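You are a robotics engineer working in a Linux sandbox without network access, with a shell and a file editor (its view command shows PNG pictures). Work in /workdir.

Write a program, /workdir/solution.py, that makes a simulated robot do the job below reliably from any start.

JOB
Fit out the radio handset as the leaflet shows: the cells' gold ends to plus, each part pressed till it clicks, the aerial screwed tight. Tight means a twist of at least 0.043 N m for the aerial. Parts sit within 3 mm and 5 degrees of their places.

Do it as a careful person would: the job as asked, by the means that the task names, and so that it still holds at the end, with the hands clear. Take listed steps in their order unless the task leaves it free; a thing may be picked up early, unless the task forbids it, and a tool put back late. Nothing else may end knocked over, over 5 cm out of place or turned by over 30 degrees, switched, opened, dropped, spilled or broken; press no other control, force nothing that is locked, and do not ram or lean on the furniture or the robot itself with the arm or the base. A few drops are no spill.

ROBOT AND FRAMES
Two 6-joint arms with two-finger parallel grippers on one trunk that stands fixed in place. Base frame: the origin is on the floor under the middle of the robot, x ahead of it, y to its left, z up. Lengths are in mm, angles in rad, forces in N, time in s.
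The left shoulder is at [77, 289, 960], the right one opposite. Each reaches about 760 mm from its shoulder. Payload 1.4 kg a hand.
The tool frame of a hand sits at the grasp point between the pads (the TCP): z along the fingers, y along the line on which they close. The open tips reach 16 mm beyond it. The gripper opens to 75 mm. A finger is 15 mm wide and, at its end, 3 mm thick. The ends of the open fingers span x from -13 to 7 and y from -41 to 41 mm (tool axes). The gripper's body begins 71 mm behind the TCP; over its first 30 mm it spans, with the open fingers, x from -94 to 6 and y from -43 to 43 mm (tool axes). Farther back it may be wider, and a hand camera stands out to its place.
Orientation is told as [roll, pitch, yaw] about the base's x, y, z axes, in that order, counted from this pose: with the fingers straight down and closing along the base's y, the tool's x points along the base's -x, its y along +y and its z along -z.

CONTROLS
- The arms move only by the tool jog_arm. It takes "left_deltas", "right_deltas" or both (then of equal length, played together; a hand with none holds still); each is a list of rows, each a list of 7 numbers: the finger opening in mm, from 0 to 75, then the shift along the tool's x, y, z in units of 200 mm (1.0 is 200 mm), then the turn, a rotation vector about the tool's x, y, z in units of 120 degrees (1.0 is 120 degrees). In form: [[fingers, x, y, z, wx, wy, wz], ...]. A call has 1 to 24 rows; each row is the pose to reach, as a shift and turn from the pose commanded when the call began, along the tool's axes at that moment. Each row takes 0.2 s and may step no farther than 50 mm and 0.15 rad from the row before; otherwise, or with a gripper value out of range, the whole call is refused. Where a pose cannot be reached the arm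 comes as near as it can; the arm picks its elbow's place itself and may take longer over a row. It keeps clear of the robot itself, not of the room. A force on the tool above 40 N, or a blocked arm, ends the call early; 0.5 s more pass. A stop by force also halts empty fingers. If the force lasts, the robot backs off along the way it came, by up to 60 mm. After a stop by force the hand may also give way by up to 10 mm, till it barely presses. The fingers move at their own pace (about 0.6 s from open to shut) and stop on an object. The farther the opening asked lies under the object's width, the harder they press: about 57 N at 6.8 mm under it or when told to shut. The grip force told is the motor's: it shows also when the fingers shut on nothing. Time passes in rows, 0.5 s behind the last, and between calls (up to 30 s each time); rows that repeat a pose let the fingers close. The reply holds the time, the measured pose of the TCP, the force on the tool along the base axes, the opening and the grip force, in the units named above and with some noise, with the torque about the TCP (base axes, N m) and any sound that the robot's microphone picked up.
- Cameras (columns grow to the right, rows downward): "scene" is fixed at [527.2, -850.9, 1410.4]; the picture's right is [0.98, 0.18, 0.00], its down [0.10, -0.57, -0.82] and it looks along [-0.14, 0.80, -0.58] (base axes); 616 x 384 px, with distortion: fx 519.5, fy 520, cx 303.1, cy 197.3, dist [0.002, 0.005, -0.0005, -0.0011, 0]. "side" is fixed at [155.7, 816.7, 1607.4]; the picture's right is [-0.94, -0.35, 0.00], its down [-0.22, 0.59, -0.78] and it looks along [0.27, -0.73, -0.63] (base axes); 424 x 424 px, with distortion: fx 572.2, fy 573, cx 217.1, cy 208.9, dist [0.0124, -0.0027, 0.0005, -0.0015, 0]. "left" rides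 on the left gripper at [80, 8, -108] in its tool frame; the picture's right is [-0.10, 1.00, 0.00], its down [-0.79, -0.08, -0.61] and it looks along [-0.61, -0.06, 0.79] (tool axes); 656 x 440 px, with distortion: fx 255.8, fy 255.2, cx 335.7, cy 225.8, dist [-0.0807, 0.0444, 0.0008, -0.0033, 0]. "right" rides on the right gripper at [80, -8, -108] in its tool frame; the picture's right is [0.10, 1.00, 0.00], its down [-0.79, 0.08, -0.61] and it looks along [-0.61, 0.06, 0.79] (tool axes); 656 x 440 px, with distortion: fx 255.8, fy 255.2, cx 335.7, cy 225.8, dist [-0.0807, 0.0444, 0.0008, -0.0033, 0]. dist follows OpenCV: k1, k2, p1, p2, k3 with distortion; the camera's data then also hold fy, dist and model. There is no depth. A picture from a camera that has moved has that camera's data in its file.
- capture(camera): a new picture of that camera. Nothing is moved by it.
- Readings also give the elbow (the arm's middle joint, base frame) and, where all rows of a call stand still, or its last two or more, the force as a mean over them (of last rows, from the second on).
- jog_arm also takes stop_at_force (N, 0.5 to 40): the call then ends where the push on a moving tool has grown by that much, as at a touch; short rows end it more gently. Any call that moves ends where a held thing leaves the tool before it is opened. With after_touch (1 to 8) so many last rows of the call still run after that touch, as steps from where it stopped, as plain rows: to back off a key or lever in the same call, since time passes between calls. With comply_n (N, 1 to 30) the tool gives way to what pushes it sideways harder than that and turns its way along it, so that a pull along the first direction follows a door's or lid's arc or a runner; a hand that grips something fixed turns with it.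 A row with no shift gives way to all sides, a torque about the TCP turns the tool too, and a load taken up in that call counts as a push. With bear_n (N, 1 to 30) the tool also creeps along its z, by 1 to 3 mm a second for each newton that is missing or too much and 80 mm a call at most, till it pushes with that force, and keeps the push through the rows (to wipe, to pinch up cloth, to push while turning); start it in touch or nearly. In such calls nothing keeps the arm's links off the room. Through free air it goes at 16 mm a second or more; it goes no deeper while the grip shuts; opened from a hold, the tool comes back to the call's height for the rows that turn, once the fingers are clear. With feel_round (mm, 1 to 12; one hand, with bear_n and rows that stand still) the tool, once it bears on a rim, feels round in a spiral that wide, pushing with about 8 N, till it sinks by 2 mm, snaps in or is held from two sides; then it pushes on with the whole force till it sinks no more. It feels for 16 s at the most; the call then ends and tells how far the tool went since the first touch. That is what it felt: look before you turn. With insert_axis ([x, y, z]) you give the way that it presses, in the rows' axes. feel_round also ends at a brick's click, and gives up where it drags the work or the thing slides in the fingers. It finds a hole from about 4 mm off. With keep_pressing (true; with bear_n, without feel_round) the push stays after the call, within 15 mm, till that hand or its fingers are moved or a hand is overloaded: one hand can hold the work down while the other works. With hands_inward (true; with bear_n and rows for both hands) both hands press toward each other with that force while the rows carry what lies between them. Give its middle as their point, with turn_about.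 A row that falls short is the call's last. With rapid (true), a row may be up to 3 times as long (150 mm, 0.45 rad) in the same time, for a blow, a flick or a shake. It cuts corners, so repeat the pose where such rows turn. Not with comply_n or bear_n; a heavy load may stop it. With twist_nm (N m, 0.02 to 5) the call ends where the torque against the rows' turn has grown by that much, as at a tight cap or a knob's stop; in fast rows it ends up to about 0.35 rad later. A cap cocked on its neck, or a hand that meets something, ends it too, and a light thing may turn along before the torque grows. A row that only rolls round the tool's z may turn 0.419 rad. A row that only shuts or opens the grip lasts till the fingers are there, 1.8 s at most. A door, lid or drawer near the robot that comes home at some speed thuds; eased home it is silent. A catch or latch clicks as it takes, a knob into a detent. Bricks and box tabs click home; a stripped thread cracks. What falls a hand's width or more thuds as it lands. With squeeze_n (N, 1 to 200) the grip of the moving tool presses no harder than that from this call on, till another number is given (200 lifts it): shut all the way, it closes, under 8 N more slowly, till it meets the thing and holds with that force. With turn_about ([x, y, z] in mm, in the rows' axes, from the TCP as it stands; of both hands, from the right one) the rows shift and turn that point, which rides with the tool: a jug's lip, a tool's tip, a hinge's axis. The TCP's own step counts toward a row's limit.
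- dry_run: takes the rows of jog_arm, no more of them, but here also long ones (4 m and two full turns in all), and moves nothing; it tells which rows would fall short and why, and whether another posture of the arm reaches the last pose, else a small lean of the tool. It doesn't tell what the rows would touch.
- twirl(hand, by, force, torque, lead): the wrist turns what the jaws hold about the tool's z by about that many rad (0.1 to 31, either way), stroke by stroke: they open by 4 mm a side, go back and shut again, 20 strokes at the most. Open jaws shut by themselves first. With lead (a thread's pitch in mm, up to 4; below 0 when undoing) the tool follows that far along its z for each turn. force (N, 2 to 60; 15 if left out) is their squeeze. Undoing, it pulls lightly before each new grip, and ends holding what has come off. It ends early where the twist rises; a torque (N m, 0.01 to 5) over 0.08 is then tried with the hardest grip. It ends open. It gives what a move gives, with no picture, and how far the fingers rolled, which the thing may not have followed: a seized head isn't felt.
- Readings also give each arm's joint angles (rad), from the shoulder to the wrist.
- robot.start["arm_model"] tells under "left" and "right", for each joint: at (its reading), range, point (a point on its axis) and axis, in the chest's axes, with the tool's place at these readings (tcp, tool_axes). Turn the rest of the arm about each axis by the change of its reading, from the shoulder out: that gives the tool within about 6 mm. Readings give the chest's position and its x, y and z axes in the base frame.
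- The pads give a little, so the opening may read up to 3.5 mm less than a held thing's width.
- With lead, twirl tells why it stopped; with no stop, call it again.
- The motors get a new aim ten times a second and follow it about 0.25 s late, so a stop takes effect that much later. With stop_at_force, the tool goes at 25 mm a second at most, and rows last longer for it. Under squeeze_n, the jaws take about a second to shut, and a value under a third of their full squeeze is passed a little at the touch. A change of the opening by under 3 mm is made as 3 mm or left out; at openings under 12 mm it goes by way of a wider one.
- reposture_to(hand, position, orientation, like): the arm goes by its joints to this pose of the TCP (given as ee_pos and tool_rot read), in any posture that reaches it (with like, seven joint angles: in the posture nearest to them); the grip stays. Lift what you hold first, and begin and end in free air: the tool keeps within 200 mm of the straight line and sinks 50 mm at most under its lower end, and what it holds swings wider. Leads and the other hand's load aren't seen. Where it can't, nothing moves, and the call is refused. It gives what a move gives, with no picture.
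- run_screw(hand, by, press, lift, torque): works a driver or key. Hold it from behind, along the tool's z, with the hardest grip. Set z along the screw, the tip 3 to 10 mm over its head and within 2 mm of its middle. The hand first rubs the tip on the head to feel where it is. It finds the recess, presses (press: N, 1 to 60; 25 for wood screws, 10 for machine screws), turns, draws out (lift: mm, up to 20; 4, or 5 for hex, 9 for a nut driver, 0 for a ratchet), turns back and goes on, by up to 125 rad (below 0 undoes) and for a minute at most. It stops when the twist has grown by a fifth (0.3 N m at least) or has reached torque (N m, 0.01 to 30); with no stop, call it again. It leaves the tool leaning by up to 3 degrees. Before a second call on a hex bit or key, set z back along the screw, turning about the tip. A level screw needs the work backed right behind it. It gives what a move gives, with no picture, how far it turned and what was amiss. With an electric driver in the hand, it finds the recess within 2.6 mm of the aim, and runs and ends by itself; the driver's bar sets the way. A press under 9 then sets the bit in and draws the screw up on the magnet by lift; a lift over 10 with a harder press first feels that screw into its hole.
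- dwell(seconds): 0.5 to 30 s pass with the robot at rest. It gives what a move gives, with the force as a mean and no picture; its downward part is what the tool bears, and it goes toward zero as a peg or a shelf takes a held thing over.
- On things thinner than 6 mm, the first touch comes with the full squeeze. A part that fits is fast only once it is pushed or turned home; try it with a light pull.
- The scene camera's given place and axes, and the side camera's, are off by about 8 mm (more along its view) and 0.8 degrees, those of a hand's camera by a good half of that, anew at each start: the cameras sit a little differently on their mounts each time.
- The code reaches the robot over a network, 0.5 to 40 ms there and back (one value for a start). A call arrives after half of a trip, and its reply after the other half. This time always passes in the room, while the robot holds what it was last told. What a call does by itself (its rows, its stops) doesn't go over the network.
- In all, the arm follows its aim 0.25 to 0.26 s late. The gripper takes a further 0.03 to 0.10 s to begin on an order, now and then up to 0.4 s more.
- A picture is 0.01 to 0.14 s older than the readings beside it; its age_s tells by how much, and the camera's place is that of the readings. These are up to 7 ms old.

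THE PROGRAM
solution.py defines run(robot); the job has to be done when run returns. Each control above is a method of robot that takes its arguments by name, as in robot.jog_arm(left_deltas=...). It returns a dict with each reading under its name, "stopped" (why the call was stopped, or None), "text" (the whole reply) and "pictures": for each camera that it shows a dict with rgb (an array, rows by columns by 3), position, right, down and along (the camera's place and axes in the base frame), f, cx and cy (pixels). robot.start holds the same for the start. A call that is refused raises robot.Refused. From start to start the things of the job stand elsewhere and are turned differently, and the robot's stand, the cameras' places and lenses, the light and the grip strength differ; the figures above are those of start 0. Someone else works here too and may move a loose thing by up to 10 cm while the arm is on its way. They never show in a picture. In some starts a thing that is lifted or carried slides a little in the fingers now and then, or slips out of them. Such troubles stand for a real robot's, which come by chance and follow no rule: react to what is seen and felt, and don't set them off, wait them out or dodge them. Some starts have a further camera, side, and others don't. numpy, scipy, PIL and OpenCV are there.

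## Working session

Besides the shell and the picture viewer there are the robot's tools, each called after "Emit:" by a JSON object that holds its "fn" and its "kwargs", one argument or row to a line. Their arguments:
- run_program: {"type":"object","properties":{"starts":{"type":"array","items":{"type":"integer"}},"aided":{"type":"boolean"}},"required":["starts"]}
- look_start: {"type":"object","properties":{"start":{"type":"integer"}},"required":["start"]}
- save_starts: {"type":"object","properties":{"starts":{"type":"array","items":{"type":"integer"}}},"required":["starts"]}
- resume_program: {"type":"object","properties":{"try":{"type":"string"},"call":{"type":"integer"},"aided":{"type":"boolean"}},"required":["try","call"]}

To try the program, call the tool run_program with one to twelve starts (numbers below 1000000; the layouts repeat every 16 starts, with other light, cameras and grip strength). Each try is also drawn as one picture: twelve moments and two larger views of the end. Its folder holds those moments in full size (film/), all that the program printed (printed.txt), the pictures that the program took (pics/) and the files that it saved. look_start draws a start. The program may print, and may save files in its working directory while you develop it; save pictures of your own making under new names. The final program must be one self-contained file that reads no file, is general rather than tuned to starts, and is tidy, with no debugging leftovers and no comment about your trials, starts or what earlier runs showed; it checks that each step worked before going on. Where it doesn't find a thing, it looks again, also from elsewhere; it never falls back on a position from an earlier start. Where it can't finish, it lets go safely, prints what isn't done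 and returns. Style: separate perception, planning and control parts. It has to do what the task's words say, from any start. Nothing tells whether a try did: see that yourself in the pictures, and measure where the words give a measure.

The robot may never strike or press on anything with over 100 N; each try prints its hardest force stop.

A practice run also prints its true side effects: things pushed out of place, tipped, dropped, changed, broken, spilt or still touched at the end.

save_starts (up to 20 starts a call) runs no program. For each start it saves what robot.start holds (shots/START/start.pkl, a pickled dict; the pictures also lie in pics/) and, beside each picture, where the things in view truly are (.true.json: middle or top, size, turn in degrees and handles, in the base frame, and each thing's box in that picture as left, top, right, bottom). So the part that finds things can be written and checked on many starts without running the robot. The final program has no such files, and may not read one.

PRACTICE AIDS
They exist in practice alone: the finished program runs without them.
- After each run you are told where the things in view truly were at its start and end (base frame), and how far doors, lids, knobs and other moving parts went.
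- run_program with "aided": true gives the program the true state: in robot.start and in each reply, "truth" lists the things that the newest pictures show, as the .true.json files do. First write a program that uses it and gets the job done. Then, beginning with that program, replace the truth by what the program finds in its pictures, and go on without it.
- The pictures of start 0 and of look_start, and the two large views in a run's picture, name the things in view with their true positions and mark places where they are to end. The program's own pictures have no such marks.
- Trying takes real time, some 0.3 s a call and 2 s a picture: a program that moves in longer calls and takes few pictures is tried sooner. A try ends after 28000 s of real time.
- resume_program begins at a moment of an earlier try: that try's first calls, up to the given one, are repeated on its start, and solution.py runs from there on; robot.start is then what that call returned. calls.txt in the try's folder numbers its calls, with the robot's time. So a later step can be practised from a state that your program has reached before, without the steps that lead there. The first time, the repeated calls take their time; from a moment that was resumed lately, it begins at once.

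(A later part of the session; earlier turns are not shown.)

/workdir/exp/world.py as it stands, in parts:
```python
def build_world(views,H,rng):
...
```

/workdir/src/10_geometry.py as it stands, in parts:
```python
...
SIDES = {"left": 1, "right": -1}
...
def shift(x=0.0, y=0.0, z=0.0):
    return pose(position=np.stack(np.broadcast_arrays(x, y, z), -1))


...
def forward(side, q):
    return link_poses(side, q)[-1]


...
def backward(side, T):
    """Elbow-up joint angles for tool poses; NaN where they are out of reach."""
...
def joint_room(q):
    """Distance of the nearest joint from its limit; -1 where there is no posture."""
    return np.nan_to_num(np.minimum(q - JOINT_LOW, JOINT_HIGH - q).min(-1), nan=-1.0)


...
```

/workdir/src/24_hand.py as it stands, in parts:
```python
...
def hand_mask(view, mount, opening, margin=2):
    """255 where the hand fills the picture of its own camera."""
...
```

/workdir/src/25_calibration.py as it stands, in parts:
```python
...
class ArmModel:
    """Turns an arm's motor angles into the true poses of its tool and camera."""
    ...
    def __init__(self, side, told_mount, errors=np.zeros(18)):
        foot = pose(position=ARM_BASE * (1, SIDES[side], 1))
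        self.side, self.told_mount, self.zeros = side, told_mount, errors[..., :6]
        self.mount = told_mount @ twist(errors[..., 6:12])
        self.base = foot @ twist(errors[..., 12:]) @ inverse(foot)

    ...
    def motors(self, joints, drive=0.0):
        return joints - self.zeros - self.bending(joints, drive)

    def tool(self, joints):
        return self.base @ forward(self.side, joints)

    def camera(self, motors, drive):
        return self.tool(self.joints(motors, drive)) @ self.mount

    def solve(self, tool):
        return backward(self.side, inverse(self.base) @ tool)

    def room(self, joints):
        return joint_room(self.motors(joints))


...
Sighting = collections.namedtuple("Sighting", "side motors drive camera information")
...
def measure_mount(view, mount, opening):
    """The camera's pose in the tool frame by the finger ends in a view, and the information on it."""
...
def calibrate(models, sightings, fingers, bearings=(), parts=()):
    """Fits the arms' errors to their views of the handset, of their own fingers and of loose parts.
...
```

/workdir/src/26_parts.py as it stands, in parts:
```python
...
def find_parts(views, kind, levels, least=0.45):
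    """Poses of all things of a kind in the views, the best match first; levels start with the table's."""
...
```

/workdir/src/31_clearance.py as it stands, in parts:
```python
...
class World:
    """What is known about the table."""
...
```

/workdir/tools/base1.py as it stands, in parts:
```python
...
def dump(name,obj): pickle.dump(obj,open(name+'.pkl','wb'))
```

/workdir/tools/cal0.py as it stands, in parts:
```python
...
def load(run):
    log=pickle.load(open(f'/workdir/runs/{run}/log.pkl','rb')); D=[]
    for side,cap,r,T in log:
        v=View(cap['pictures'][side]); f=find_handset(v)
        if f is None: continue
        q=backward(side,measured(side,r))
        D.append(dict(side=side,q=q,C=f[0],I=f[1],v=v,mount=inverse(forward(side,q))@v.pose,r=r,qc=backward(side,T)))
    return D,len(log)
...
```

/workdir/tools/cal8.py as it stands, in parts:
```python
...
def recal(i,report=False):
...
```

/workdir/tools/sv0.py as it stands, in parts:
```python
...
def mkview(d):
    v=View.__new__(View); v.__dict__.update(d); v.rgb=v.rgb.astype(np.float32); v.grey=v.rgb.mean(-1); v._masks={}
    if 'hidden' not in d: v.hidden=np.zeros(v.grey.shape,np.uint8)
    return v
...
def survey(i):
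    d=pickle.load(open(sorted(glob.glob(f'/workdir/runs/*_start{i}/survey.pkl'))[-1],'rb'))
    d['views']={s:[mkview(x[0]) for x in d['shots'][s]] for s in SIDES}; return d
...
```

```bash
cd /workdir && cat src/27_room.py src/30_survey.py src/31_clearance.py src/32_holds.py
```

```text
# ======================================================================================
# Perception: what else stands on the table
# ======================================================================================

Box = collections.namedtuple("Box", "pose half")


def spanned(T, *spans):
    """The box with these spans along the axes of a pose."""
    spans = np.array(spans, float)
    return Box(T @ pose(position=spans.mean(1)), np.ptp(spans, axis=1) / 2)


def textured_points(views):
    """Places of the marks that two views have in common."""
    sift, matcher, marked, points = cv2.SIFT_create(700), cv2.BFMatcher(), [], [np.zeros((0, 3))]
    for view in views:
        marks, looks = sift.detectAndCompute(np.uint8(np.clip(200 * view.grey, 0, 255)), ~view.hidden)
        if len(marks) > 2:
            marked.append((view.pose[:3, 3], unit(view.rays([m.pt for m in marks]) @ view.pose[:3, :3].T), looks))
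    for (eye, rays, looks), (other_eye, other_rays, other_looks) in itertools.combinations(marked, 2):
        pairs = np.array([(a.queryIdx, a.trainIdx) for a, b in matcher.knnMatch(looks, other_looks, k=2)
                          if a.distance < 0.75 * b.distance], int).reshape(-1, 2)
        u, v, base = rays[pairs[:, 0]], other_rays[pairs[:, 1]], other_eye - eye
        cosine = (u * v).sum(1)
        sine2 = np.maximum(1 - cosine ** 2, 1e-9)
        near, far = (u @ base - cosine * (v @ base)) / sine2, (cosine * (u @ base) - v @ base) / sine2
        first, second = eye + near[:, None] * u, other_eye + far[:, None] * v
        good = (sine2 > 0.03) & (np.minimum(near, far) > 80) & (near < 800) & (np.linalg.norm(first - second, axis=1) < 5)
        points.append((first + second)[good] / 2)
    return np.vstack(points)


def find_leaflet(views, table, rng):
    """A box round the leaflet that leans back behind the parts, or None if none shows."""
    points = textured_points(views)
    points = points[(points[:, 2] > table + 12) & (points[:, 2] < table + 320)]
    points = points[np.unique(np.round(points / 6), axis=0, return_index=True)[1]]
    if len(points) < 30:
        return None
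    corners = points[rng.integers(len(points), size=(3, 3000))]
    normals = unit(np.cross(corners[1] - corners[0], corners[2] - corners[0]))
    near = np.abs(normals @ points.T - (normals * corners[0]).sum(1, keepdims=True)) < 4
    support = near.sum(1) * (np.linalg.norm(normals[:, :2], axis=1) > 0.7)
    if support.max() < max(30, 0.1 * len(points)):
        return None
    near = near[support.argmax()]
    for _ in range(3):
        middle = points[near].mean(0)
        normal = np.linalg.svd(points[near] - middle, full_matrices=False)[2][2]
        near = np.abs((points - middle) @ normal) < 5
    normal = normal * np.sign(normal[2])
    along = unit(np.cross(Z, normal))
    up = np.cross(normal, along)
    left, right = np.percentile((points[near] - middle) @ along, (1, 99))
    more = max(45.0, 440 - (right - left))
    foot = pose(np.column_stack([along, up, normal]), middle + up * (table - middle[2]) / up[2])
    return spanned(foot, (left - more, right + more), (0, 320), (-80, 3))


def find_clutter(views, table, known):
    """Boxes round the low things that are not among the known boxes."""
    step = 5.0
    xs, ys = np.arange(100, 850, step), np.arange(-800, 600, step)
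    grid = np.stack([*np.meshgrid(xs, ys, indexing="ij"), np.full((len(xs), len(ys)), table + 10)], -1)
    taken = 1 - np.array([showing(view, "pale", grid) for view in views])
    taken = (mean_seen(taken, 0) > 0.8) & (np.isfinite(taken).sum(0) > 2)
    for box in known:
        taken &= (np.abs(apply(inverse(box.pose), grid)) > box.half + 14).any(-1)
    labels, count = ndimage.label(ndimage.binary_opening(taken, np.ones((3, 3))))
    boxes = []
    for label in range(1, count + 1):
        middle, size, angle = cv2.minAreaRect(np.float32(grid[labels == label][:, :2]))
        if max(size) < 170:
            boxes.append(Box(shift(*middle, table + 18) @ turn(Z, np.radians(angle)), np.append(size, 28) / 2 + 4))
    return boxes


# ======================================================================================
# Planning: where to look from
# ======================================================================================

LEVERS = np.array([450.0, 450.0, 380.0, 260.0, 240.0, 220.0])  # mm that the hand sweeps for each rad


def hand_pose(position, heading=0.0, lean=0.0, bank=0.0):
    """Tool pose with the camera behind a heading and the fingers leaning toward it from straight down."""
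    return pose(position=position) @ turn(Z, heading) @ turn(Y, -lean) @ turn(X, bank) @ pose(FINGERS_DOWN)


def park_pose(side):
    return hand_pose((320.0, 310.0 * SIDES[side], 1085.0), lean=0.55)


def survey_poses(side):
    """High poses that together show the table in front of an arm."""
    sign = SIDES[side]
    return [hand_pose((x, sign * y, z), sign * heading, lean) for x, y, z, heading, lean in (
        (400, 190, 1010, 0.0, 0.6), (385, 170, 975, 0.0, 0.25), (310, 150, 965, 0.0, 0.0),
        (310, 20, 965, -0.2, 0.1), (385, 30, 975, -0.2, 0.3), (405, 60, 990, -0.2, 0.55))]


def calibration_postures(model, handset, count, rng):
    """Postures as unlike each other as may be that show the whole handset from a safe height."""
    tries = 6000
    places = handset[:3, 3] + rng.uniform((-170, -150, 175), (15, 150, 240), (tries, 3))
    poses = hand_pose(places, rng.uniform(-np.pi, np.pi, tries), rng.uniform(-0.5, 0.7, tries),
                      rng.uniform(-0.45, 0.45, tries))
    q, cameras = model.solve(poses), poses @ model.mount
    seen = apply(inverse(cameras) @ handset, block((-75, 75), (-40, 45), (FACE,)))
    slopes = seen[..., :2] / seen[..., 2:]
    good = ((joint_room(q) > 0.15) & (np.abs(slopes[..., 0]).max(1) < 1.0) & (slopes[..., 1].min(1) > -0.8)
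            & (slopes[..., 1].max(1) < -0.08) & (cameras[:, 2, 3] > handset[2, 3] + 210)
            & (cameras[:, 0, 3] < handset[0, 3] + 40) & (SIDES[model.side] * places[:, 1] > -130))
    distance = np.linalg.norm(cameras[:, :3, 3] - handset[:3, 3], axis=1)
    q = q[good][np.argsort(distance[good])[:150]]
    if len(q) == 0:
        return q
    marks, chosen = np.column_stack([q[:, 0], q[:, 1:4].sum(1), q[:, 4], q[:, 5] / 2]), [0]
    while len(chosen) < min(count, len(q)):
        chosen.append(np.linalg.norm(marks[:, None] - marks[chosen], axis=-1).min(1).argmax())
    return q[chosen][np.argsort(q[chosen, 5])]


# ======================================================================================
# Planning: the things on the table, and how near the arm comes to them
# ======================================================================================

# spans of the solids that make up the handset
HANDSET_SOLIDS = ([((-85, 85), (-56, 56), (0, FACE)), ((-51.5, -28.5), (33.5, 48.5), (FACE, 38)),
                   ((-9, 9), (31, 49), (FACE, 34)), ((-3, 3), (37, 43), (FACE, 42))]
                  + [span for x in (-1, 1) for span in (
                      ((60 * x - 11, 60 * x + 11), (-19, 3), (FACE, 37)),
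                      ((60 * x - 3, 60 * x + 3), (-11, -5), (FACE, 54)),
                      ((28 * x - 2, 28 * x + 2), (-45, 3), (FACE, 46)),
                      ((18.5 * x - 3, 18.5 * x + 3), (-46, 4), (FACE, 40)),
                      ((10 * x - 1.5, 10 * x + 1.5), (-28.5, -13.5), (FACE, 41)))])


class Part:
    """A part of the job: its seat in the handset's frame, and where it lies while it is loose."""

    def __init__(self, name, kind, seat, travel):
        self.name, self.kind, self.seat, self.travel = name, kind, seat, travel
        self.pose, self.seated, self.fitted = None, False, False


def job_parts():
    """The parts in the leaflet's order, each with the way it travels from its seat's mouth to home."""
    return [Part("first cell", CELL, shift(0, -6, 40.5), 12.5), Part("second cell", CELL, shift(0, -36, 40.5), 12.5),
            Part("cover", COVER, shift(0, -21, 41.25), 17.0), Part("crystal", CRYSTAL, shift(-40, 41, 43), 7.0),
            Part("red knob", RED_KNOB, shift(-60, -8, 54.1), 10.0),
            Part("blue knob", BLUE_KNOB, shift(60, -8, 54.1), 10.0), Part("aerial", AERIAL, shift(0, 40, 84), 8.0)]


class World:
    """What is known about the table."""

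    def __init__(self, handset):
        self.handset, self.table, self.parts = handset, handset[2, 3], job_parts()
        self.holder, self.fixtures, self.ground = None, [], None

    @property
    def levels(self):
        return self.table, self.table + 2 * HOLDER.half[2]

    def place_of(self, part):
        return self.handset @ part.seat if part.seated else part.pose

    def boxes(self, without=None):
        boxes = [spanned(self.handset, *spans) for spans in HANDSET_SOLIDS] + self.fixtures
        if self.holder is not None:
            boxes += [Box(self.holder, HOLDER.half), spanned(self.holder, (-27, 27), (-48, 48), (0, 15))]
        return boxes + [Box(self.place_of(part), part.kind.half) for part in self.parts
                        if part is not without and self.place_of(part) is not None]


def finger_balls():
    """Centres and radii of balls that fill the finger on the tool's +y side, y counted from its pad."""
    balls = []
    for z, count in ((13.8, 4), (10.0, 4), (5.5, 4), (0.0, 4), (-7.0, 4), (-16.0, 4), (-27.0, 4), (-41.0, 4), (-58.0, 4)):
        back, front, thick = (np.interp(-z, -FINGER[:, 0], column) for column in FINGER[:, 1:].T)
        balls += [(x, thick / 2, z, thick / 2) for x in np.linspace(back + thick / 2, front - thick / 2, count)]
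    return np.array(balls)


FINGER_BALLS = finger_balls()
# the gripper's body, its motor and its camera
BODY_BALLS = np.array([(x, y, -86, 20) for x in (-8, -44, -80) for y in (-32, 0, 32)]
                      + [(-44, 0, -125, 38), (-44, 0, -166, 42), (15, 0, -130, 22), (50, 0, -128, 22), (88, 0, -118, 32)])


def hand_balls(opening):
    finger = FINGER_BALLS + (0, opening / 2, 0, 0)
    return np.vstack([finger, finger * (1, -1, 1, 1), BODY_BALLS])


def part_balls(kind):
    """Balls that fill a part, in its own frame."""
    radius = min(kind.half.min(), 8.0)
    spots = block(*(np.linspace(radius - half, half - radius, int(half / radius + 0.5)) for half in kind.half))
    return np.column_stack([spots, np.full(len(spots), radius)])


def arm_balls(model, q, balls):
    """Centres and radii of balls that ride with the tool, and of some along the forearm."""
    frames = [model.base @ frame for frame in link_poses(model.side, q)]
    elbow, knuckle, wrist = (frame[..., :3, 3] for frame in frames[2:5])
    links = np.stack([wrist, knuckle, (2 * knuckle + elbow) / 3, (knuckle + 2 * elbow) / 3], -2)
    return np.concatenate([apply(frames[-1], balls[:, :3]), links], -2), np.append(balls[:, 3], [45, 45, 55, 55])


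def clearance(centres, radii, boxes, most=40.0):
    """For each set of balls the least distance to any of the boxes."""
    least = np.full(centres.shape[:-2], most)
    low, high = (centres - radii[:, None]).min(-2), (centres + radii[:, None]).max(-2)
    for box in boxes:
        extent = np.abs(box.pose[:3, :3]) @ box.half + most
        near = ((low < box.pose[:3, 3] + extent) & (high > box.pose[:3, 3] - extent)).all(-1)
        beyond = np.abs(apply(inverse(box.pose), centres[near])) - box.half
        distance = np.sqrt((np.maximum(beyond, 0) ** 2).sum(-1)) + np.minimum(beyond.max(-1), 0) - radii
        least[near] = np.minimum(least[near], distance.min(-1))
    return least


def height_over(centres, radii, level):
    return (centres[..., 2] - radii).min(-1) - level


def free_path(model, start, goal, balls, world, boxes):
    """Joint angles of a low way from start to goal that keeps clear of the boxes, or None."""
    def stations(q):
        T = model.tool(q)
        home = unit((ARM_BASE * (1, SIDES[model.side], 1) - T[:3, 3]) * (1, 1, 0))
        steps = np.array([up * Z + back * home for up in (0, 20, 40, 65, 95, 135, 190) for back in (0, 50, 120)])
        qs = model.solve(pose(position=steps) @ T)
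        return qs[(model.room(qs) > 0.03) | (steps == 0).all(1)]

    def cost(a, b, count):
        a, b = np.broadcast_arrays(a, b)
        way = np.linspace(a, b, count, axis=-2)
        centres, radii = arm_balls(model, way, balls)
        gap = np.minimum(clearance(centres, radii, boxes), height_over(centres, radii, world.table))
        from_ends = np.minimum(*(np.linalg.norm((way - end) * LEVERS, axis=-1) for end in (start, goal)))
        lack = np.maximum(np.minimum(least_gap + 0.3 * from_ends, 20.0) - gap, 0).max(-1)
        rise = (centres[..., :len(balls), 2].min(-1) - world.table).mean(-1)
        return np.linalg.norm((b - a) * LEVERS, axis=-1) * (1 + rise / 200) + 60 * lack + 1e4 * (lack > 9)

    centres, radii = arm_balls(model, np.array([start, goal]), balls)
    least_gap = min(clearance(centres, radii, boxes).min(), height_over(centres, radii, world.table).min())
    first, last = stations(start), stations(goal)
    count = int(np.linalg.norm((goal - start) * LEVERS) / 35) + 5
    total = cost(start, first, 6)[:, None] + cost(first[:, None], last, count) + cost(last, goal, 6)
    if total.min() > 1e4:
        return None
    i, j = np.unravel_index(total.argmin(), total.shape)
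    return np.array([first[i], last[j], goal])


# ======================================================================================
# Planning: how to hold a part, and by way of which resting places it gets to its seat
# ======================================================================================

# the tool's pose in the part's frame, the width between the pads, and what speaks against it
Hold = collections.namedtuple("Hold", "tool width cost")
FINGER_GAP = 6.0
RELAY_COST = 6.0
HOPELESS = 1e3


def pinches(width, headings, leans, spots, depths):
    """Holds whose fingertips reach so many mm beyond a spot; earlier spots and depths are better."""
    return [Hold(hand_pose(spot, heading, lean) @ shift(-0.6, 0, depth - TIP), width, 0.4 * (i + j))
            for heading in np.radians(headings) for lean in np.radians(leans)
            for (i, spot), (j, depth) in itertools.product(enumerate(spots), enumerate(depths))]


def turns_about(axis, count):
    return turn(axis, np.linspace(0, 2 * np.pi, count, endpoint=False))


ANY_LEAN, SOME_LEAN = np.arange(-180, 180, 10), np.arange(-30, 51, 10)
KNOB_HOLDS = pinches(17.5, [0], ANY_LEAN, [(0, 0, 6.5)], [7, 3.5])
HOLDS = {
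    CELL: pinches(14, [0, 180], SOME_LEAN, [(0, 0, 0)], [4.5, 3, 2]),
    COVER: (pinches(53.8, [0, 180], SOME_LEAN, [(0, 0, 3)], [7])
            + pinches(64.8, [90, 270], SOME_LEAN, [(0, 0, 3)], [7])),
    CRYSTAL: pinches(16, [90], np.arange(-90, 90, 7.5), [(0, 0, 6)], [4, 2, 0]),
    RED_KNOB: KNOB_HOLDS,
    BLUE_KNOB: KNOB_HOLDS,
    AERIAL: pinches(14.5, [0], np.arange(-130, 131, 10), [(0, 0, -29)], [4, 2]),
}
# the turns of a part that make no difference to it
SYMMETRIES = {
    CELL: turns_about(X, 36),
    COVER: turns_about(Z, 2),
    CRYSTAL: np.concatenate([turns_about(Z, 2), turns_about(Z, 2) @ turn(X, np.pi)]),
    RED_KNOB: turns_about(Z, 24),
    BLUE_KNOB: turns_about(Z, 24),
    AERIAL: turns_about(Z, 24),
}


def pose_costs(model, tools, opening, world, boxes):
    """What speaks against bringing the tool down to each of these poses."""
    costs = np.full(tools.shape[:-2], HOPELESS)
    slant = np.pi - tilt_of(tools)
    usable = slant < 1.15
    q = model.solve(tools[usable])
    room = np.minimum(model.room(q), model.room(model.solve(shift(z=35) @ tools[usable] @ shift(z=3))) + 0.02)
    centres, radii = arm_balls(model, q[room > 0.06], hand_balls(opening))
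    usable[usable], room = room > 0.06, room[room > 0.06]
    radii = radii + np.clip(0.5 * (radii - 2.5), 0, 4)
    gap = np.minimum(clearance(centres, radii, boxes, 5.0), 3 * height_over(centres, radii, world.table) + 0.5)
    costs[usable] = np.where(gap > 0, 0.1 / (room - 0.03) + 1.5 * slant[usable] ** 2 + 1.5 / (np.abs(gap) + 0.5), HOPELESS)
    return costs


def hold_costs(model, kind, places, holds, spread_by, world, boxes):
    """For each place and hold: the least cost over the part's symmetries, and the tool's pose for it."""
    tools = places[:, None, None] @ SYMMETRIES[kind] @ np.array([hold.tool for hold in holds])[:, None]
    costs, widths = np.zeros(tools.shape[:3]), np.array([hold.width for hold in holds])
    for width in set(widths):
        opening = min(width + spread_by, WIDE_OPEN)
        costs[:, widths == width] = pose_costs(model, tools[:, widths == width], opening, world, boxes)
    best = costs.argmin(-1)
    return costs.min(-1), np.take_along_axis(tools, best[..., None, None, None], 2)[:, :, 0]


def resting_places(world, part, count=5):
    """Poses in which a part may be put down for a new grip, on free spots between the other things."""
    kind, hull = part.kind, cv2.convexHull(np.float32(world.ground))
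    (left, right), (near, far) = np.sort([hull[:, 0].min(0), hull[:, 0].max(0)], 0).T
    spots = block(np.arange(left, right, 10), np.arange(near, far, 10), (world.table + 8,))
    spots = spots[[cv2.pointPolygonTest(hull, spot, True) > 8 for spot in spots[:, :2].tolist()]]
    size = np.array([np.linalg.norm(kind.half[:2])])
    gap = clearance(spots[:, None], size, world.boxes(without=part), 60.0)
    spots, gap = spots[gap > 14], gap[gap > 14]
    stretch = np.linalg.norm(spots[:, None, :2] - ARM_BASE[:2] * ((1, 1), (1, -1)), axis=-1)
    to_seat = np.linalg.norm(spots - (world.handset @ part.seat)[:3, 3], axis=1)
    worth = gap - 0.5 * np.maximum(stretch.max(1) - 470, 0) - 0.05 * to_seat
    chosen = []
    while len(chosen) < count and len(spots):
        chosen.append(spots[worth.argmax()])
        keep = np.linalg.norm(spots - chosen[-1], axis=1) > 55
        spots, worth = spots[keep], worth[keep]
    if kind.axis is Z:
        rests = [kind.rests[0]] + [T @ kind.rests[2] for T in turns_about(Z, 8) if kind is not AERIAL]
    else:
        headings = turn(Z, np.radians(np.arange(0, 360 if kind is CELL else 180, 22.5)))
        rests = [T @ rest for T in headings for rest in kind.rests[:2]]
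    return np.array([shift(x, y, world.table) @ rest for x, y, _ in chosen for rest in rests]).reshape(-1, 4, 4)


class Route:
    """The cheapest series of grips that brings a loose part to its seat."""

    def __init__(self, models, world, part):
        self.models, self.world, self.part = models, world, part
        self.holds, self.boxes = HOLDS[part.kind], world.boxes(without=part)
        self.hold_cost = np.array([hold.cost for hold in self.holds])
        self.seat_cost = {side: self.seating(side, self.holds)[0][0] for side in models}

    def costs(self, side, places, holds, spread_by=2 * FINGER_GAP):
        return hold_costs(self.models[side], self.part.kind, places, holds, spread_by, self.world, self.boxes)

    def seating(self, side, holds):
        """Costs and tool poses for the seat; the last few mm may be left to a later push."""
        seat = self.world.handset @ shift(z=0.25 * self.part.travel) @ self.part.seat
        costs, tools = self.costs(side, seat[None], holds, 5.0)
        return 1.5 * costs, shift(z=-0.25 * self.part.travel) @ tools

    def relays(self):
        """Resting places, what it costs to go on from each, and each arm's costs for each hold there."""
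        places = resting_places(self.world, self.part)
        costs = {side: self.costs(side, places, self.holds)[0] for side in self.models}
        onward = np.full(len(places), HOPELESS)
        for _ in range(3):
            onward = RELAY_COST + np.min([(costs[side] + self.hold_cost + self.finish(side, costs, onward)).min(1)
                                          for side in costs], 0)
        return places, onward, costs

    def finish(self, side, costs, onward):
        return np.minimum(self.seat_cost[side], (costs[side] + onward[:, None]).min(0, initial=HOPELESS))

    def grip(self, avoid=()):
        """Cost, arm, hold and tool pose for taking the part where it lies; None if there is no way."""
        taking = {side: self.costs(side, self.part.pose[None], self.holds) for side in self.models}
        for side, T in avoid:
            like = np.linalg.norm((taking[side][1] - T)[..., :3, :3], axis=(-2, -1)) < 0.3
            taking[side][0][like] += 2.0
        totals = {side: taking[side][0][0] + self.hold_cost + self.seat_cost[side] for side in taking}
        if min(total.min() for total in totals.values()) > RELAY_COST + 6:
            _, onward, costs = self.relays
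            totals = {side: taking[side][0][0] + self.hold_cost + self.finish(side, costs, onward) for side in taking}
        side = min(totals, key=lambda side: totals[side].min())
        best = totals[side].argmin()
        if totals[side][best] >= HOPELESS:
            return None
        return totals[side][best], side, self.holds[best], taking[side][1][0, best]

    def destination(self, side, hold):
        """Whether the part in this hold goes to its seat now, and the tool's pose; None if it can go nowhere."""
        costs, tools = self.seating(side, [hold])
        options = [(costs[0, 0], True, tools[0, 0])]
        if costs[0, 0] > RELAY_COST + 4:
            places, onward, _ = self.relays
            costs, tools = self.costs(side, places, [hold])
            options += zip(costs[:, 0] + onward, itertools.repeat(False), tools[:, 0])
        cost, *choice = min(options, key=lambda option: option[0])
        return choice if cost < HOPELESS else None
```

```bash
cd /workdir && cat src/40_arm.py exp/survey.py exp/world.py tools/lib.py tools/sv0.py tools/pl0.py tools/cal8.py tools/mk.sh; ls runs
```

```text
# ======================================================================================
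# Control: one arm
# ======================================================================================

FRICTION = np.array([9.0, 28.0, 18.0, 16.0, 15.0, 13.0]) / 1000    # how far a moving joint trails its aim
STIFFNESS = np.array([80.0, 80.0, 80.0, 10.0, 10.0, 10.0]) * 1000  # N mm per rad
RUN_UP = np.array([14.0, 25.0, 22.0, 25.0, 28.0, 25.0]) / 1000     # joint travel that makes a stroke repeatable
WIDE_OPEN = 75.0


class Trouble(Exception):
    """A step did not go as it should."""


class Arm:
    """An arm with its gripper and camera. It is aimed joint by joint, ahead of its friction."""

    def __init__(self, robot, side):
        self.robot, self.side, self.opening = robot, side, WIDE_OPEN
        self.clicks, self.whites, self.stroke_bias = 0, [], np.zeros((2, 6))
        self._read(robot.start)
        self.aim, self.drive, self.aim_known = self.motors, np.zeros(6), False
        picture = robot.start["pictures"].get(side) or robot.capture(camera=side)["pictures"][side]
        self.model = ArmModel(side, inverse(forward(side, self.motors)) @ View(picture).pose)

    def _read(self, reply):
        side, self.reply = self.side, reply
        rotation = Rotation.from_euler("xyz", reply[side + "_tool_rot"]).as_matrix() @ FINGERS_DOWN
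        self.motors = backward(side, pose(rotation, reply[side + "_ee_pos"]))
        self.width = reply[side + "_width"]
        self.force = np.array(reply.get(side + "_mean force", reply[side + "_force"]), float)
        self.clicks += "click" in reply.get("text", "")

    @property
    def joints(self):
        return self.model.joints(self.motors, self.drive)

    @property
    def tool(self):
        return forward(self.side, self.joints)

    def reach(self, T):
        """Joint angles for a true tool pose."""
        q = backward(self.side, T)
        if np.min(joint_room(self.model.motors(q))) < 0.01:
            raise Trouble("a pose is out of reach")
        return q

    def look(self):
        picture = self.robot.capture(camera=self.side)["pictures"][self.side]
        self.whites.append(white_of(picture))
        view = View(picture, np.median(self.whites, 0))
        view.pose = self.tool @ self.model.mount
        return view

    def regain_aim(self):
        """After a stop the robot's aim is no longer known: sets it anew where the tool is."""
        T = forward(self.side, self.motors)
        angles = Rotation.from_matrix(T[:3, :3] @ FINGERS_DOWN).as_euler("xyz")
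        self.aim = self.motors
        try:
            self._read(self.robot.reposture_to(hand=self.side, position=T[:3, 3].tolist(), orientation=angles.tolist(),
                                               like=np.insert(self.motors, 2, 0.0).tolist()))
            self.aim_known = True
        except self.robot.Refused:
            self.aim_known = False

    def play(self, aims, opening=None, **options):
        """Sends motor aims as rows, with further rows between those that lie far apart."""
        self.opening = self.opening if opening is None else float(np.clip(opening, 0, WIDE_OPEN))
        way = [self.aim]
        for aim in aims:
            step = jacobian(self.side, (aim + way[-1]) / 2) @ (aim - way[-1])
            count = int(max(np.linalg.norm(step[:3]) / 38, np.linalg.norm(step[3:]) / 0.12)) + 1
            way += list(np.linspace(way[-1], aim, count + 1)[1:])
        for first in range(1, len(way), 24):
            part, before = np.array(way[first:first + 24]), self.motors
            deltas = untwist(inverse(forward(self.side, self.aim)) @ forward(self.side, part))
            rows = np.insert(deltas / np.repeat([200, np.radians(120)], 3), 0, self.opening, axis=1)
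            self._read(self.robot.jog_arm(**{self.side + "_deltas": rows.tolist()}, **options))
            self.aim = part[-1]
            moved = np.abs(self.motors - before) > 0.004
            self.drive = np.where(moved | (len(part) > 5), np.tanh((self.aim - self.motors) / 0.003), self.drive)
            if self.reply["stopped"] or any("out of reach" in key for key in self.reply):
                self.aim, self.aim_known = self.motors, False
                raise Trouble("the %s arm stopped: %s" % (self.side, self.reply["stopped"] or "out of reach"))

    def follow(self, path, opening=None, step=45.0):
        """Moves through joint angles, at most step mm a row and slower toward the end."""
        if not self.aim_known:
            self.regain_aim()
        path = np.vstack([self.joints, path])
        run = np.append(0, np.cumsum(np.linalg.norm(np.diff(path, axis=0) * LEVERS, axis=1) + 1e-6))
        share = np.linspace(0, 1, int(1.4 * run[-1] / step) + 4)
        at = run[-1] * (1 - (1 - share) ** 1.4)
        way = np.stack([np.interp(at, run, column) for column in path.T], -1)
        drive = np.tanh(np.diff(way, axis=0) / np.diff(at)[:, None] * run[-1] / 0.004)
        aims = self.model.motors(way[1:], drive) + 0.85 * FRICTION * drive
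        self.play([*aims, aims[-1]], opening)

    def glide(self, T, opening=None, step=15.0):
        """Moves the tool along a straight line."""
        self.follow(self.reach(blend(self.tool, T, np.linspace(0, 1, 9)[1:])), opening, step)

    def grip(self, opening, **options):
        self.play([self.aim] * 3, opening, **options)


import pickle,time
def setup(robot):
    arms={s:Arm(robot,s) for s in SIDES}; rng=np.random.default_rng(0)
    for s,a in arms.items(): a.follow([a.reach(park_pose(s))])
    shots={s:[] for s in SIDES}; seen={s:[] for s in SIDES}; rough=[]
    def shoot(a):
        v=a.look(); shots[a.side].append((v,a.motors,a.drive)); f=find_handset(v)
        if f: seen[a.side].append(Sighting(a.motors,a.drive,*f)); rough.append(v.pose@inverse(f[0]))
    for s,a in arms.items():
        for T in survey_poses(s): a.follow([a.reach(T)]); shoot(a)
        a.follow([a.reach(park_pose(s))])
    print({s:len(x) for s,x in seen.items()})
    H,m=calibrate({s:a.model for s,a in arms.items()},{s:x for s,x in seen.items() if x},{}); print(H[:3,3],m)
    fingers={}
    for s,a in arms.items():
        a.follow([a.reach(survey_poses(s)[1])])
        for q in calibration_postures(a.model,H,8,rng):
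            a.follow([q]); shoot(a)
        a.follow([a.reach(survey_poses(s)[1]),a.reach(park_pose(s))])
        v=View.__new__(View); v.__dict__.update(shots[s][0][0].__dict__); v.__dict__.pop('hsv',None); v._masks={}
        v.rgb=np.percentile([x[0].rgb for x in shots[s]],70,axis=0).astype(np.float32)
        fingers[s]=measure_mount(v,a.model.told_mount,a.width)
    H,m=calibrate({s:a.model for s,a in arms.items()},seen,{}); print({s:len(x) for s,x in seen.items()},H[:3,3],m,[a.model.mount[:3,3] for a in arms.values()])
    H,m=calibrate({s:a.model for s,a in arms.items()},seen,fingers); print(H[:3,3],m,[a.model.mount[:3,3] for a in arms.values()],[inverse(f[0])[:3,3] for f in fingers.values() if f])
    for s,a in arms.items():
        for v,q,d in shots[s]: v.pose=forward(s,a.model.joints(q,d))@a.model.mount
    return arms,H,shots,seen
def run(robot):
    np.set_printoptions(precision=2,suppress=True,linewidth=190)
    arms,H,shots,seen=setup(robot)
    pickle.dump(dict(H=H,models={s:(a.model.told_mount,a.model.errors,a.whites) for s,a in arms.items()},seen={s:[tuple(x) for x in seen[s]] for s in seen},
       shots={s:[(dict(focal=v.focal,centre=v.centre,dist=v.dist,pose=v.pose,rgb=v.rgb.astype(np.float16)),q,d) for v,q,d in shots[s]] for s in shots}),open('survey.pkl','wb'))
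def build_world(views,H,rng):
    w=World(H)
    for kind in dict.fromkeys(p.kind for p in w.parts):
        for p,(T,met) in zip([p for p in w.parts if p.kind is kind],find_parts(views,kind,w.levels)): p.pose=T
    f=find_parts(views,HOLDER,w.levels); w.holder=f[0][0] if f else None
    b=find_leaflet(views,w.table,rng); w.fixtures=[b] if b else []
    w.fixtures=w.fixtures+find_clutter(views,w.table,w.boxes())
    g=[apply(H,block((-85,85),(-56,56),(0,)))]+[p.pose[:3,3] for p in w.parts if p.pose is not None]
    if f: g.append(apply(w.holder,HOLDER.points))
    w.ground=np.vstack(g)[:,:2]
    return w
import glob,sys,pickle,json,time
for f in sorted(glob.glob('/workdir/src/[0-9]*.py')): exec(compile(open(f).read(),f,'exec'))
sys.path.insert(0,'/workdir/tools')
from ld import start,truth,sv
np.set_printoptions(precision=2,suppress=True,linewidth=190)
exec(open('/workdir/tools/lib.py').read())
def mkview(d):
    v=View.__new__(View); v.__dict__.update(d); v.rgb=v.rgb.astype(np.float32); v.grey=v.rgb.mean(-1); v._masks={}
    if 'hidden' not in d: v.hidden=np.zeros(v.grey.shape,np.uint8)
    return v
def u8(rgb): return (np.clip(rgb/1.25,0,1)**.8*255).astype(np.uint8)
def survey(i):
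    d=pickle.load(open(sorted(glob.glob(f'/workdir/runs/*_start{i}/survey.pkl'))[-1],'rb'))
    d['views']={s:[mkview(x[0]) for x in d['shots'][s]] for s in SIDES}; return d
def montage(ims,n,s=1,name='a'):
    ims=[cv2.resize(m,None,fx=s,fy=s,interpolation=cv2.INTER_AREA if s<1 else cv2.INTER_CUBIC) for m in ims]; ims+=[ims[0]*0]*(-len(ims)%n)
    sv(name,np.vstack([np.hstack(ims[k:k+n]) for k in range(0,len(ims),n)]))

def survey2(i):
    d=survey(i); d['all']=[]
    for s in SIDES:
        m=ArmModel(s,d['models'][s][0]); m.errors=d['models'][s][1]; d[s]=m
        for v in d['views'][s]: v.hidden=hand_mask(v,m.mount,75.); d['all'].append(v)
    return d
def crop(v,T,pcs,size=150):
    c=v.project(apply(T,np.vstack([p for _,p in pcs]))); m=((c.min(0)+c.max(0))/2); h=np.ptp(c,axis=0).max()/2+8; z=size/(2*h)
    M=np.array([[z,0,-(m[0]-h)*z],[0,z,-(m[1]-h)*z]]); im=cv2.warpAffine(u8(v.rgb),M,(size,size),flags=cv2.INTER_CUBIC)
    for col,pl,px,o in outline(v,T,pcs):
        e=edge_offsets(v,col,px,o,3)
        for p,k in zip(px,e): cv2.circle(im,tuple((M@np.r_[p,1]).round().astype(int).tolist()),1,(0,255,0) if abs(k)<1.3 else (255,0,255) if k!=k else (255,255,0),-1)
    return im
exec(open('/workdir/exp/world.py').read())
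import os
def world(i):
    f=f'/workdir/tmp/world{i}.pkl'
    if not os.path.exists(f):
        d=survey2(i); w=build_world(d['all'],d['H'],np.random.default_rng(0))
        pickle.dump(dict(H=d['H'],models=d['models'],parts=[p.pose for p in w.parts],holder=w.holder,fixtures=[tuple(b) for b in w.fixtures],ground=w.ground),open(f,'wb'))
    d=pickle.load(open(f,'rb')); w=World(d['H']); w.holder=d['holder']; w.fixtures=[Box(*b) for b in d['fixtures']]; w.ground=d['ground']
    for p,T in zip(w.parts,d['parts']): p.pose=T
    M={}
    for s in SIDES: M[s]=ArmModel(s,d['models'][s][0]); M[s].errors=d['models'][s][1]
    return w,M
exec(open('/workdir/tools/sv0.py').read())
def lean(T): return int(round(np.degrees(np.pi-tilt_of(T))*np.sign(-T[2,0]+1e-6)))
for i in map(int,sys.argv[1:]):
    w,M=world(i); out=[]; t0=time.time()
    for p in w.parts:
        s=p.name.split()[0][:3]+':'
        for k in range(4):
            r=Route(M,w,p); g=r.grip()
            if g is None: s+='NOGRIP'; break
            c,side,hold,T=g; dst=r.destination(side,hold)
            if dst is None: s+='NODEST'; break
            s+=' %.0f%s%d>%d'%(c,side[0].upper(),lean(T),lean(dst[1]))
            balls=np.vstack([hand_balls(hold.width),np.c_[apply(inverse(T)@p.pose,part_balls(p.kind)[:,:3]),part_balls(p.kind)[:,3]]])
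            path=free_path(M[side],backward(side,shift(z=30)@T),backward(side,shift(z=30)@dst[1]),balls,w,w.boxes(p))
            if path is None: s+='NOPATH'
            if dst[0]: break
            p.pose=dst[1]@inverse(hold.tool)
        p.seated=True; out.append(s)
    print(i,'%.0fs'%(time.time()-t0),' | '.join(out),flush=True)
exec(open('/workdir/tools/pf0.py').read().split("if __name__")[0])
def recal(i,report=False):
    d=survey(i); models={s:ArmModel(s,d['models'][s][0],np.r_[d['models'][s][1],np.zeros(6)]) for s in SIDES}; S=[Sighting(s,*x) for s in SIDES for x in d['seen'][s]]
    shots=[(s,v,q,dr) for s in SIDES for v,(_,q,dr) in zip(d['views'][s],d['shots'][s])]; F={}
    for s in SIDES:
        v=mkview(dict(d['shots'][s][0][0],rgb=np.percentile([x.rgb for x in d['views'][s]],70,axis=0))); F[s]=measure_mount(v,models[s].told_mount,75.)
    V=[v for _,v,_,_ in shots]
    def place(m):
        for s,v,q,dr in shots: v.pose=m[s].camera(q,dr); v.hidden=hand_mask(v,m[s].mount,75.)
    def zerr(m,H,P):
        place(m); e=[]
        for k,T in P:
            for s in SIDES:
                W=clear_views(d['views'][s],k,T)
                if len(W)>=3:
                    t,met,_=fit_outline(W,k.pieces,T,spread([8,8,8],[.003,.003,.05]),10,1.)
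                    if met>.5: e.append(t[2,3]-H[2,3]-(T[2,3]-H0[2,3]))
        return 'z %.1f max %.1f'%(np.sqrt(np.mean(np.square(e))),np.abs(e).max())
    m1,H0,mis=calibrate(models,S,F); place(m1); P=[]
    for k in (CELL,CRYSTAL,RED_KNOB,BLUE_KNOB,AERIAL):
        P+=[(k,T) for T,met in find_parts(V,k,[H0[2,3],H0[2,3]+8])[:2 if k is CELL else 1]]
    B=[Bearing(s,q,dr,r,j) for s,v,q,dr in shots for j,(k,T) in enumerate(P) if (r:=bearing_of(v,k,T)) is not None]
    m2,H2,mis2=calibrate(m1,S,F,B,[T[:3,3]-H0[2,3]*Z for k,T in P])
    if report: print(i,'old',zerr(models,d['H'],P),'| base %.2f'%mis,zerr(m1,H0,P),'| marks',len(B),'%.2f'%mis2,zerr(m2,H2,P),H2[:3,3],flush=True)
    place(m2); return m2,H2,V
if __name__=='__main__':
    for i in map(int,sys.argv[1:]): recal(i,True)
#!/bin/bash
# usage: mk.sh [extra files...]  -> solution.py
cd /workdir; cat src/[0-9]*.py "$@" > solution.py; python3 -m py_compile solution.py && wc -l solution.py
002_start0
003_start8
004_start4
005_start4
006_start4
007_start4
008_start4
009_start12
010_start12
011_start10
011_start4
011_start7
012_start12
012_start2
013_start0
013_start1
013_start3
013_start4
013_start5
013_start6
013_start7
014_start10
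014_start11
014_start13
014_start14
014_start15
014_start8
014_start9
```

View /workdir/start0/pics/000_scene.png

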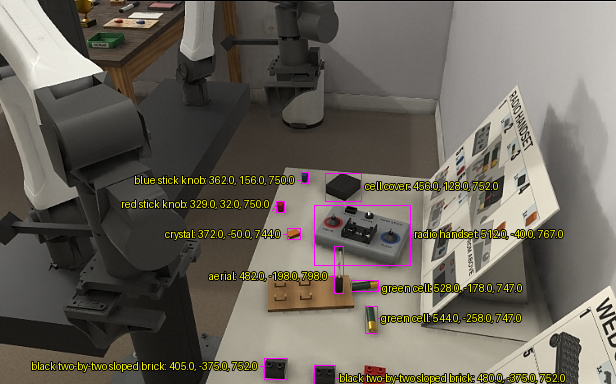

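```bash
cd /workdir && rm -f tmp/world*.pkl tmp/views.pkl tmp/cams8.pkl tmp/hands.pkl && python3 - <<'E'
import re
s=open('src/40_arm.py').read()
s=s.replace("        return forward(self.side, self.joints)\n","        return self.model.tool(self.joints)\n")
s=s.replace("""        q = backward(self.side, T)
        if np.min(joint_room(self.model.motors(q))) < 0.01:""","""        q = self.model.solve(T)
        if np.min(self.model.room(q)) < 0.01:""")
s=s.replace("""        view.pose = self.tool @ self.model.mount
""","""        view.pose, view.hidden = self.tool @ self.model.mount, hand_mask(view, self.model.mount, self.width)
""")
open('src/40_arm.py','w').write(s)
s=open('src/25_calibration.py').read()
s=s.replace("self.side, self.told_mount, self.zeros = side, told_mount, errors[..., :6]","self.side, self.told_mount, self.errors, self.zeros = side, told_mount, errors, errors[..., :6]")
open('src/25_calibration.py','w').write(s)
s=open('src/30_survey.py').read()
s=s.replace("(joint_room(q) > 0.15)","(model.room(q) > 0.15)")
open('src/30_survey.py','w').write(s)
s=open('tools/sv0.py').read()
s=s[:s.index("def survey2")]+s[s.index("def crop"):s.index("def world(i)")]+'''def recal(i):
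    d=survey(i); models={s:ArmModel(s,d['models'][s][0],np.r_[d['models'][s][1],np.zeros(6)][:18]) for s in SIDES}; S=[Sighting(s,*x[-4:]) for s in SIDES for x in d['seen'][s]]
    shots=[(s,v,q,dr) for s in SIDES for v,(_,q,dr) in zip(d['views'][s],d['shots'][s])]; F={}
    for s in SIDES:
        v=mkview(dict(d['shots'][s][0][0],rgb=np.percentile([x.rgb for x in d['views'][s]],70,axis=0))); F[s]=measure_mount(v,models[s].told_mount,75.)
    m,H,mis=calibrate(models,S,F)
    for s,v,q,dr in shots: v.pose=m[s].camera(q,dr); v.hidden=hand_mask(v,m[s].mount,75.)
    return m,H,[v for _,v,_,_ in shots],d
def world(i):
    f=f'/workdir/tmp/world{i}.pkl'
    if not os.path.exists(f):
        m,H,V,d=recal(i); w=build_world(V,H,np.random.default_rng(0))
        pickle.dump(dict(H=H,models={s:(m[s].told_mount,m[s].errors,d['models'][s][2]) for s in m},parts=[p.pose for p in w.parts],holder=w.holder,fixtures=[tuple(b) for b in w.fixtures],ground=w.ground),open(f,'wb'))
    d=pickle.load(open(f,'rb')); w=World(d['H']); w.holder=d['holder']; w.fixtures=[Box(*b) for b in d['fixtures']]; w.ground=d['ground']
    for p,T in zip(w.parts,d['parts']): p.pose=T
    return w,{s:ArmModel(s,*d['models'][s][:2]) for s in SIDES}
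'''
open('tools/sv0.py','w').write(s)
s=open('tools/pl0.py').read()
s=s.replace("backward(side,shift(z=30)@T),backward(side,shift(z=30)@dst[1])","M[side].solve(shift(z=30)@T),M[side].solve(shift(z=30)@dst[1])")
open('tools/pl0.py','w').write(s)
E
export OMP_NUM_THREADS=1 OPENBLAS_NUM_THREADS=1
(python3 tools/pl0.py 0 1 2 3 4 5 6 7 > tmp/o1 2>&1 &  python3 tools/pl0.py 8 9 10 11 12 13 14 15 > tmp/o2 2>&1; wait); cat tmp/o1 tmp/o2
```

```text
0 2s fir: 3R10>14 | sec: 2R10>22 | cov: 2R30>30 | cry: 5L38>-52 | red: 1R10>10 | blu: 2R30>30 | aer: 2R30>30
1 3s fir: 3L9>10 | sec: 11L24>-61 | cov: 1L10>10 | cry: 12L0>0 5L-30>60 | red: 2L-10>-10 | blu: 1L0>0 | aer: 2L30>30
Traceback (most recent call last):
  File "/workdir/tools/pl0.py", line 8, in <module>
    r=Route(M,w,p); g=r.grip()
                      ~~~~~~^^
  File "/workdir/src/32_holds.py", line 130, in grip
    taking = {side: self.costs(side, self.part.pose[None], self.holds) for side in self.models}
                                     ~~~~~~~~~~~~~~^^^^^^
TypeError: 'NoneType' object is not subscriptable
8 3s fir: 4L-15>-10 | sec:NOGRIP | cov: 1L10>10 | cry: 12L0>0 5L-30>60 | red: 2R30>30 | blu: 1L0>0 | aer: 2R20>20
9 2s fir: 3R30>31 | sec: 2R20>20 | cov: 2L30>30 | cry: 12L8>0 5R45>-45 | red: 2L30>30 | blu: 1L0>0 | aer: 3R40>40
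10 4s fir: 10R31>30 2R0>20 | sec: 3R11>14 | cov: 3L40>40 | cry:NOGRIP | red: 2R20>20 | blu: 2L20>20 | aer: 1R10>10
Traceback (most recent call last):
  File "/workdir/tools/pl0.py", line 8, in <module>
    r=Route(M,w,p); g=r.grip()
                      ~~~~~~^^
  File "/workdir/src/32_holds.py", line 130, in grip
    taking = {side: self.costs(side, self.part.pose[None], self.holds) for side in self.models}
                                     ~~~~~~~~~~~~~~^^^^^^
TypeError: 'NoneType' object is not subscriptable
```

```bash
cd /workdir && cat tools/pf0.py && cat > tools/pf1.py <<'E'
exec(open('/workdir/tools/sv0.py').read())
for i in map(int,sys.argv[1:]):
    m,H,V,d=recal(i); print(i,H[:3,3],[ (m[s].errors[12:]*[1,1,1,57,57,57]).round(1) for s in m])
    for k in (CELL,COVER,CRYSTAL,RED_KNOB,BLUE_KNOB,AERIAL,HOLDER):
        print('  ',k.name,[((T[:3,3]-H[2,3]*Z).round(1),round(met,2),round(T[2,0],2)) for T,met in find_parts(V,k,[H[2,3],H[2,3]+8],0.3)[:3]])
E
export OMP_NUM_THREADS=1 OPENBLAS_NUM_THREADS=1
(python3 tools/pf1.py 2 8 1 > tmp/o1 2>&1 &  python3 tools/pf1.py 11 10 > tmp/o2 2>&1; wait); cat tmp/o1 tmp/o2 | sed 's/np.float64//g; s/array//g'
```

```text
exec(open('/workdir/tools/sv0.py').read())
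NAMES={'green cell':CELL,'cell cover':COVER,'crystal':CRYSTAL,'red stick knob':RED_KNOB,'blue stick knob':BLUE_KNOB,'aerial':AERIAL,'cell holder':HOLDER}
def tmap(i,H):
    TT=truth(i); h=[t for t in TT if 'handset' in t['name']][0]
    return TT,H@inverse(shift(h['centre'][0],h['centre'][1],740)@turn(Z,np.radians(h['yaw'])))
if __name__=='__main__':
  for i in map(int,sys.argv[1:]):
    d=survey2(i); H=d['H']; TT,M=tmap(i,H); t0=time.time(); out=[]
    for n,k in NAMES.items():
        f=find_parts(d['all'],k,[H[2,3],H[2,3]+8],.3); tr=[apply(M,t['centre']) for t in TT if t['name']==n]
        s=''
        for T,met in f:
            e=min([T[:3,3]-p for p in tr],key=np.linalg.norm) if tr else np.zeros(3)
            s+=' %.2f'%met+(' e%.1f'%np.linalg.norm(e[:2])+'/%.1f'%e[2] if np.linalg.norm(e)<15 else ' FALSE')
        out.append(k.name[:4]+s)
    print(i,'%.0fs'%(time.time()-t0),' | '.join(out),flush=True)
2 [485.11 -78.8  735.47] [([ 0.2, -0.4,  0.9,  0.7,  0. ,  0. ]), ([-0.2,  0.4, -0.9, -0.3, -0.2,  0. ])]
   cell [(([360.4,   2.9,   6.5]), (0.87), (0.0)), (([634. ,   8.4,   6.7]), (0.75), (-0.0))]
   cover [(([556. ,  59.3,  10.7]), (0.99), (0.0)), (([495.4, -60.4,  32. ]), (0.35), (0.36)), (([507.2, -66.9,   4.9]), (0.32), (0.18))]
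   crystal [(([427.6,  90.8,   3.8]), (0.95), (-0.0))]
   red knob [(([451.8, 167.7,  10. ]), (1.0), (-0.0)), (([ 843.3, -176.9,    9.9]), (0.31), (0.0))]
   blue knob [(([367.5,  63.2,  10.1]), (0.99), (-0.0))]
   aerial []
   holder [(([ 658.2, -201.6,    3.6]), (0.85), (0.0))]
8 [429.6   46.35 740.32] [([-0.4,  1.1,  0.4,  0.3,  0.1, -0. ]), ([ 0.4, -1.1, -0.4, -0.4, -0.9, -0. ])]
   cell [(([597.2,  74.2,   6.6]), (0.89), (0.0)), (([614.3,  -2.7,   6.4]), (0.78), (0.0))]
   cover [(([385.8, 203.1,  11. ]), (0.64), (-0.0))]
   crystal [(([484.9, 177.7,   3.6]), (0.97), (0.0))]
   red knob [(([544.4, -43.5,   9.8]), (0.93), (-0.0))]
   blue knob [(([521.3, 102. ,   9.7]), (0.92), (0.0))]
   aerial [(([465.7, -97.2,  58.1]), (0.93), (-0.0))]
   holder [(([415.2, -98.5,   2.1]), (0.73), (0.03))]
1 [517.91 131.12 739.44] [([ 0.2,  0.7, -0.4,  0.3, -0.3,  0. ]), ([-0.2, -0.7,  0.4, -0.8, -0.3,  0. ])]
   cell [(([ 446.6, -118.2,    6.1]), (0.9), (-0.0)), (([469. ,  -3.7,  10. ]), (0.79), (0.2))]
   cover [(([349.1,  55.4,  12.5]), (0.66), (-0.0)), (([ 471.4, -599. ,    9.1]), (0.33), (0.14)), (([ 552.7, -675.3,   13.9]), (0.33), (0.28))]
   crystal [(([340.2, 228.6,   3.6]), (0.98), (-0.0))]
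   red knob [(([382.2, 295.6,   9.6]), (1.0), (0.0)), (([ 418.6, -586.9,   10.2]), (0.53), (-0.0)), (([ 408. , -566.3,   16.1]), (0.5), (0.01))]
   blue knob [(([536.6, 318.8,   9.9]), (1.0), (0.0))]
   aerial [(([490.4, -54.3,  57.9]), (0.93), (-0.0))]
   holder [(([439. , -54.8,   3.9]), (0.76), (-0.0))]
11 [431.47  89.81 739.21] [([-0.3,  0.1, -0.2,  0.7, -0.4, -0. ]), ([ 0.3, -0.1,  0.2, -1. , -0.3, -0. ])]
   cell [(([349.9,   5.2,   6.3]), (0.89), (0.0)), (([ 493.1, -165.8,    6.6]), (0.81), (0.0))]
   cover [(([566. , 210.7,  10.5]), (0.98), (-0.0)), (([ 457.9, -677.2,    4.5]), (0.42), (0.11)), (([ 440.9, -665.6,   10.8]), (0.38), (0.23))]
   crystal [(([488.1, 185.9,   3.7]), (0.98), (0.0))]
   red knob [(([568.5,  79.8,   9.6]), (0.99), (0.0)), (([ 388.2, -657.4,    9.5]), (0.42), (0.0))]
   blue knob [(([327.6, -59.7,  10.1]), (0.98), (-0.0))]
   aerial []
   holder [(([486.6, -97.5,   4.3]), (0.92), (-0.0))]
10 [515.37 -95.05 736.56] [([0.2, 2.7, 0.1, 0.9, 0.3, 0. ]), ([-0.2, -2.7, -0.1, -0.4, -0.8,  0. ])]
   cell [(([ 636.2, -259.8,    6.8]), (0.8), (-0.0)), (([ 515.1, -333.1,    6.7]), (0.69), (-0.0))]
   cover [(([509.6, 112.7,  11. ]), (0.87), (-0.0)), (([542. , -88.7,  15.3]), (0.35), (0.19))]
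   crystal [(([585.6,  47.5,   3.7]), (0.98), (-0.0))]
   red knob [(([390.9,  62.5,   9.9]), (1.0), (-0.0)), (([ 615. , -411.1,   10.2]), (0.31), (0.0))]
   blue knob [(([418. , 129.5,   9.9]), (0.99), (0.0))]
   aerial [(([ 542.2, -270.3,   58.1]), (0.95), (-0.0))]
   holder [(([ 490.2, -263.5,    4.6]), (0.89), (-0.0))]
```

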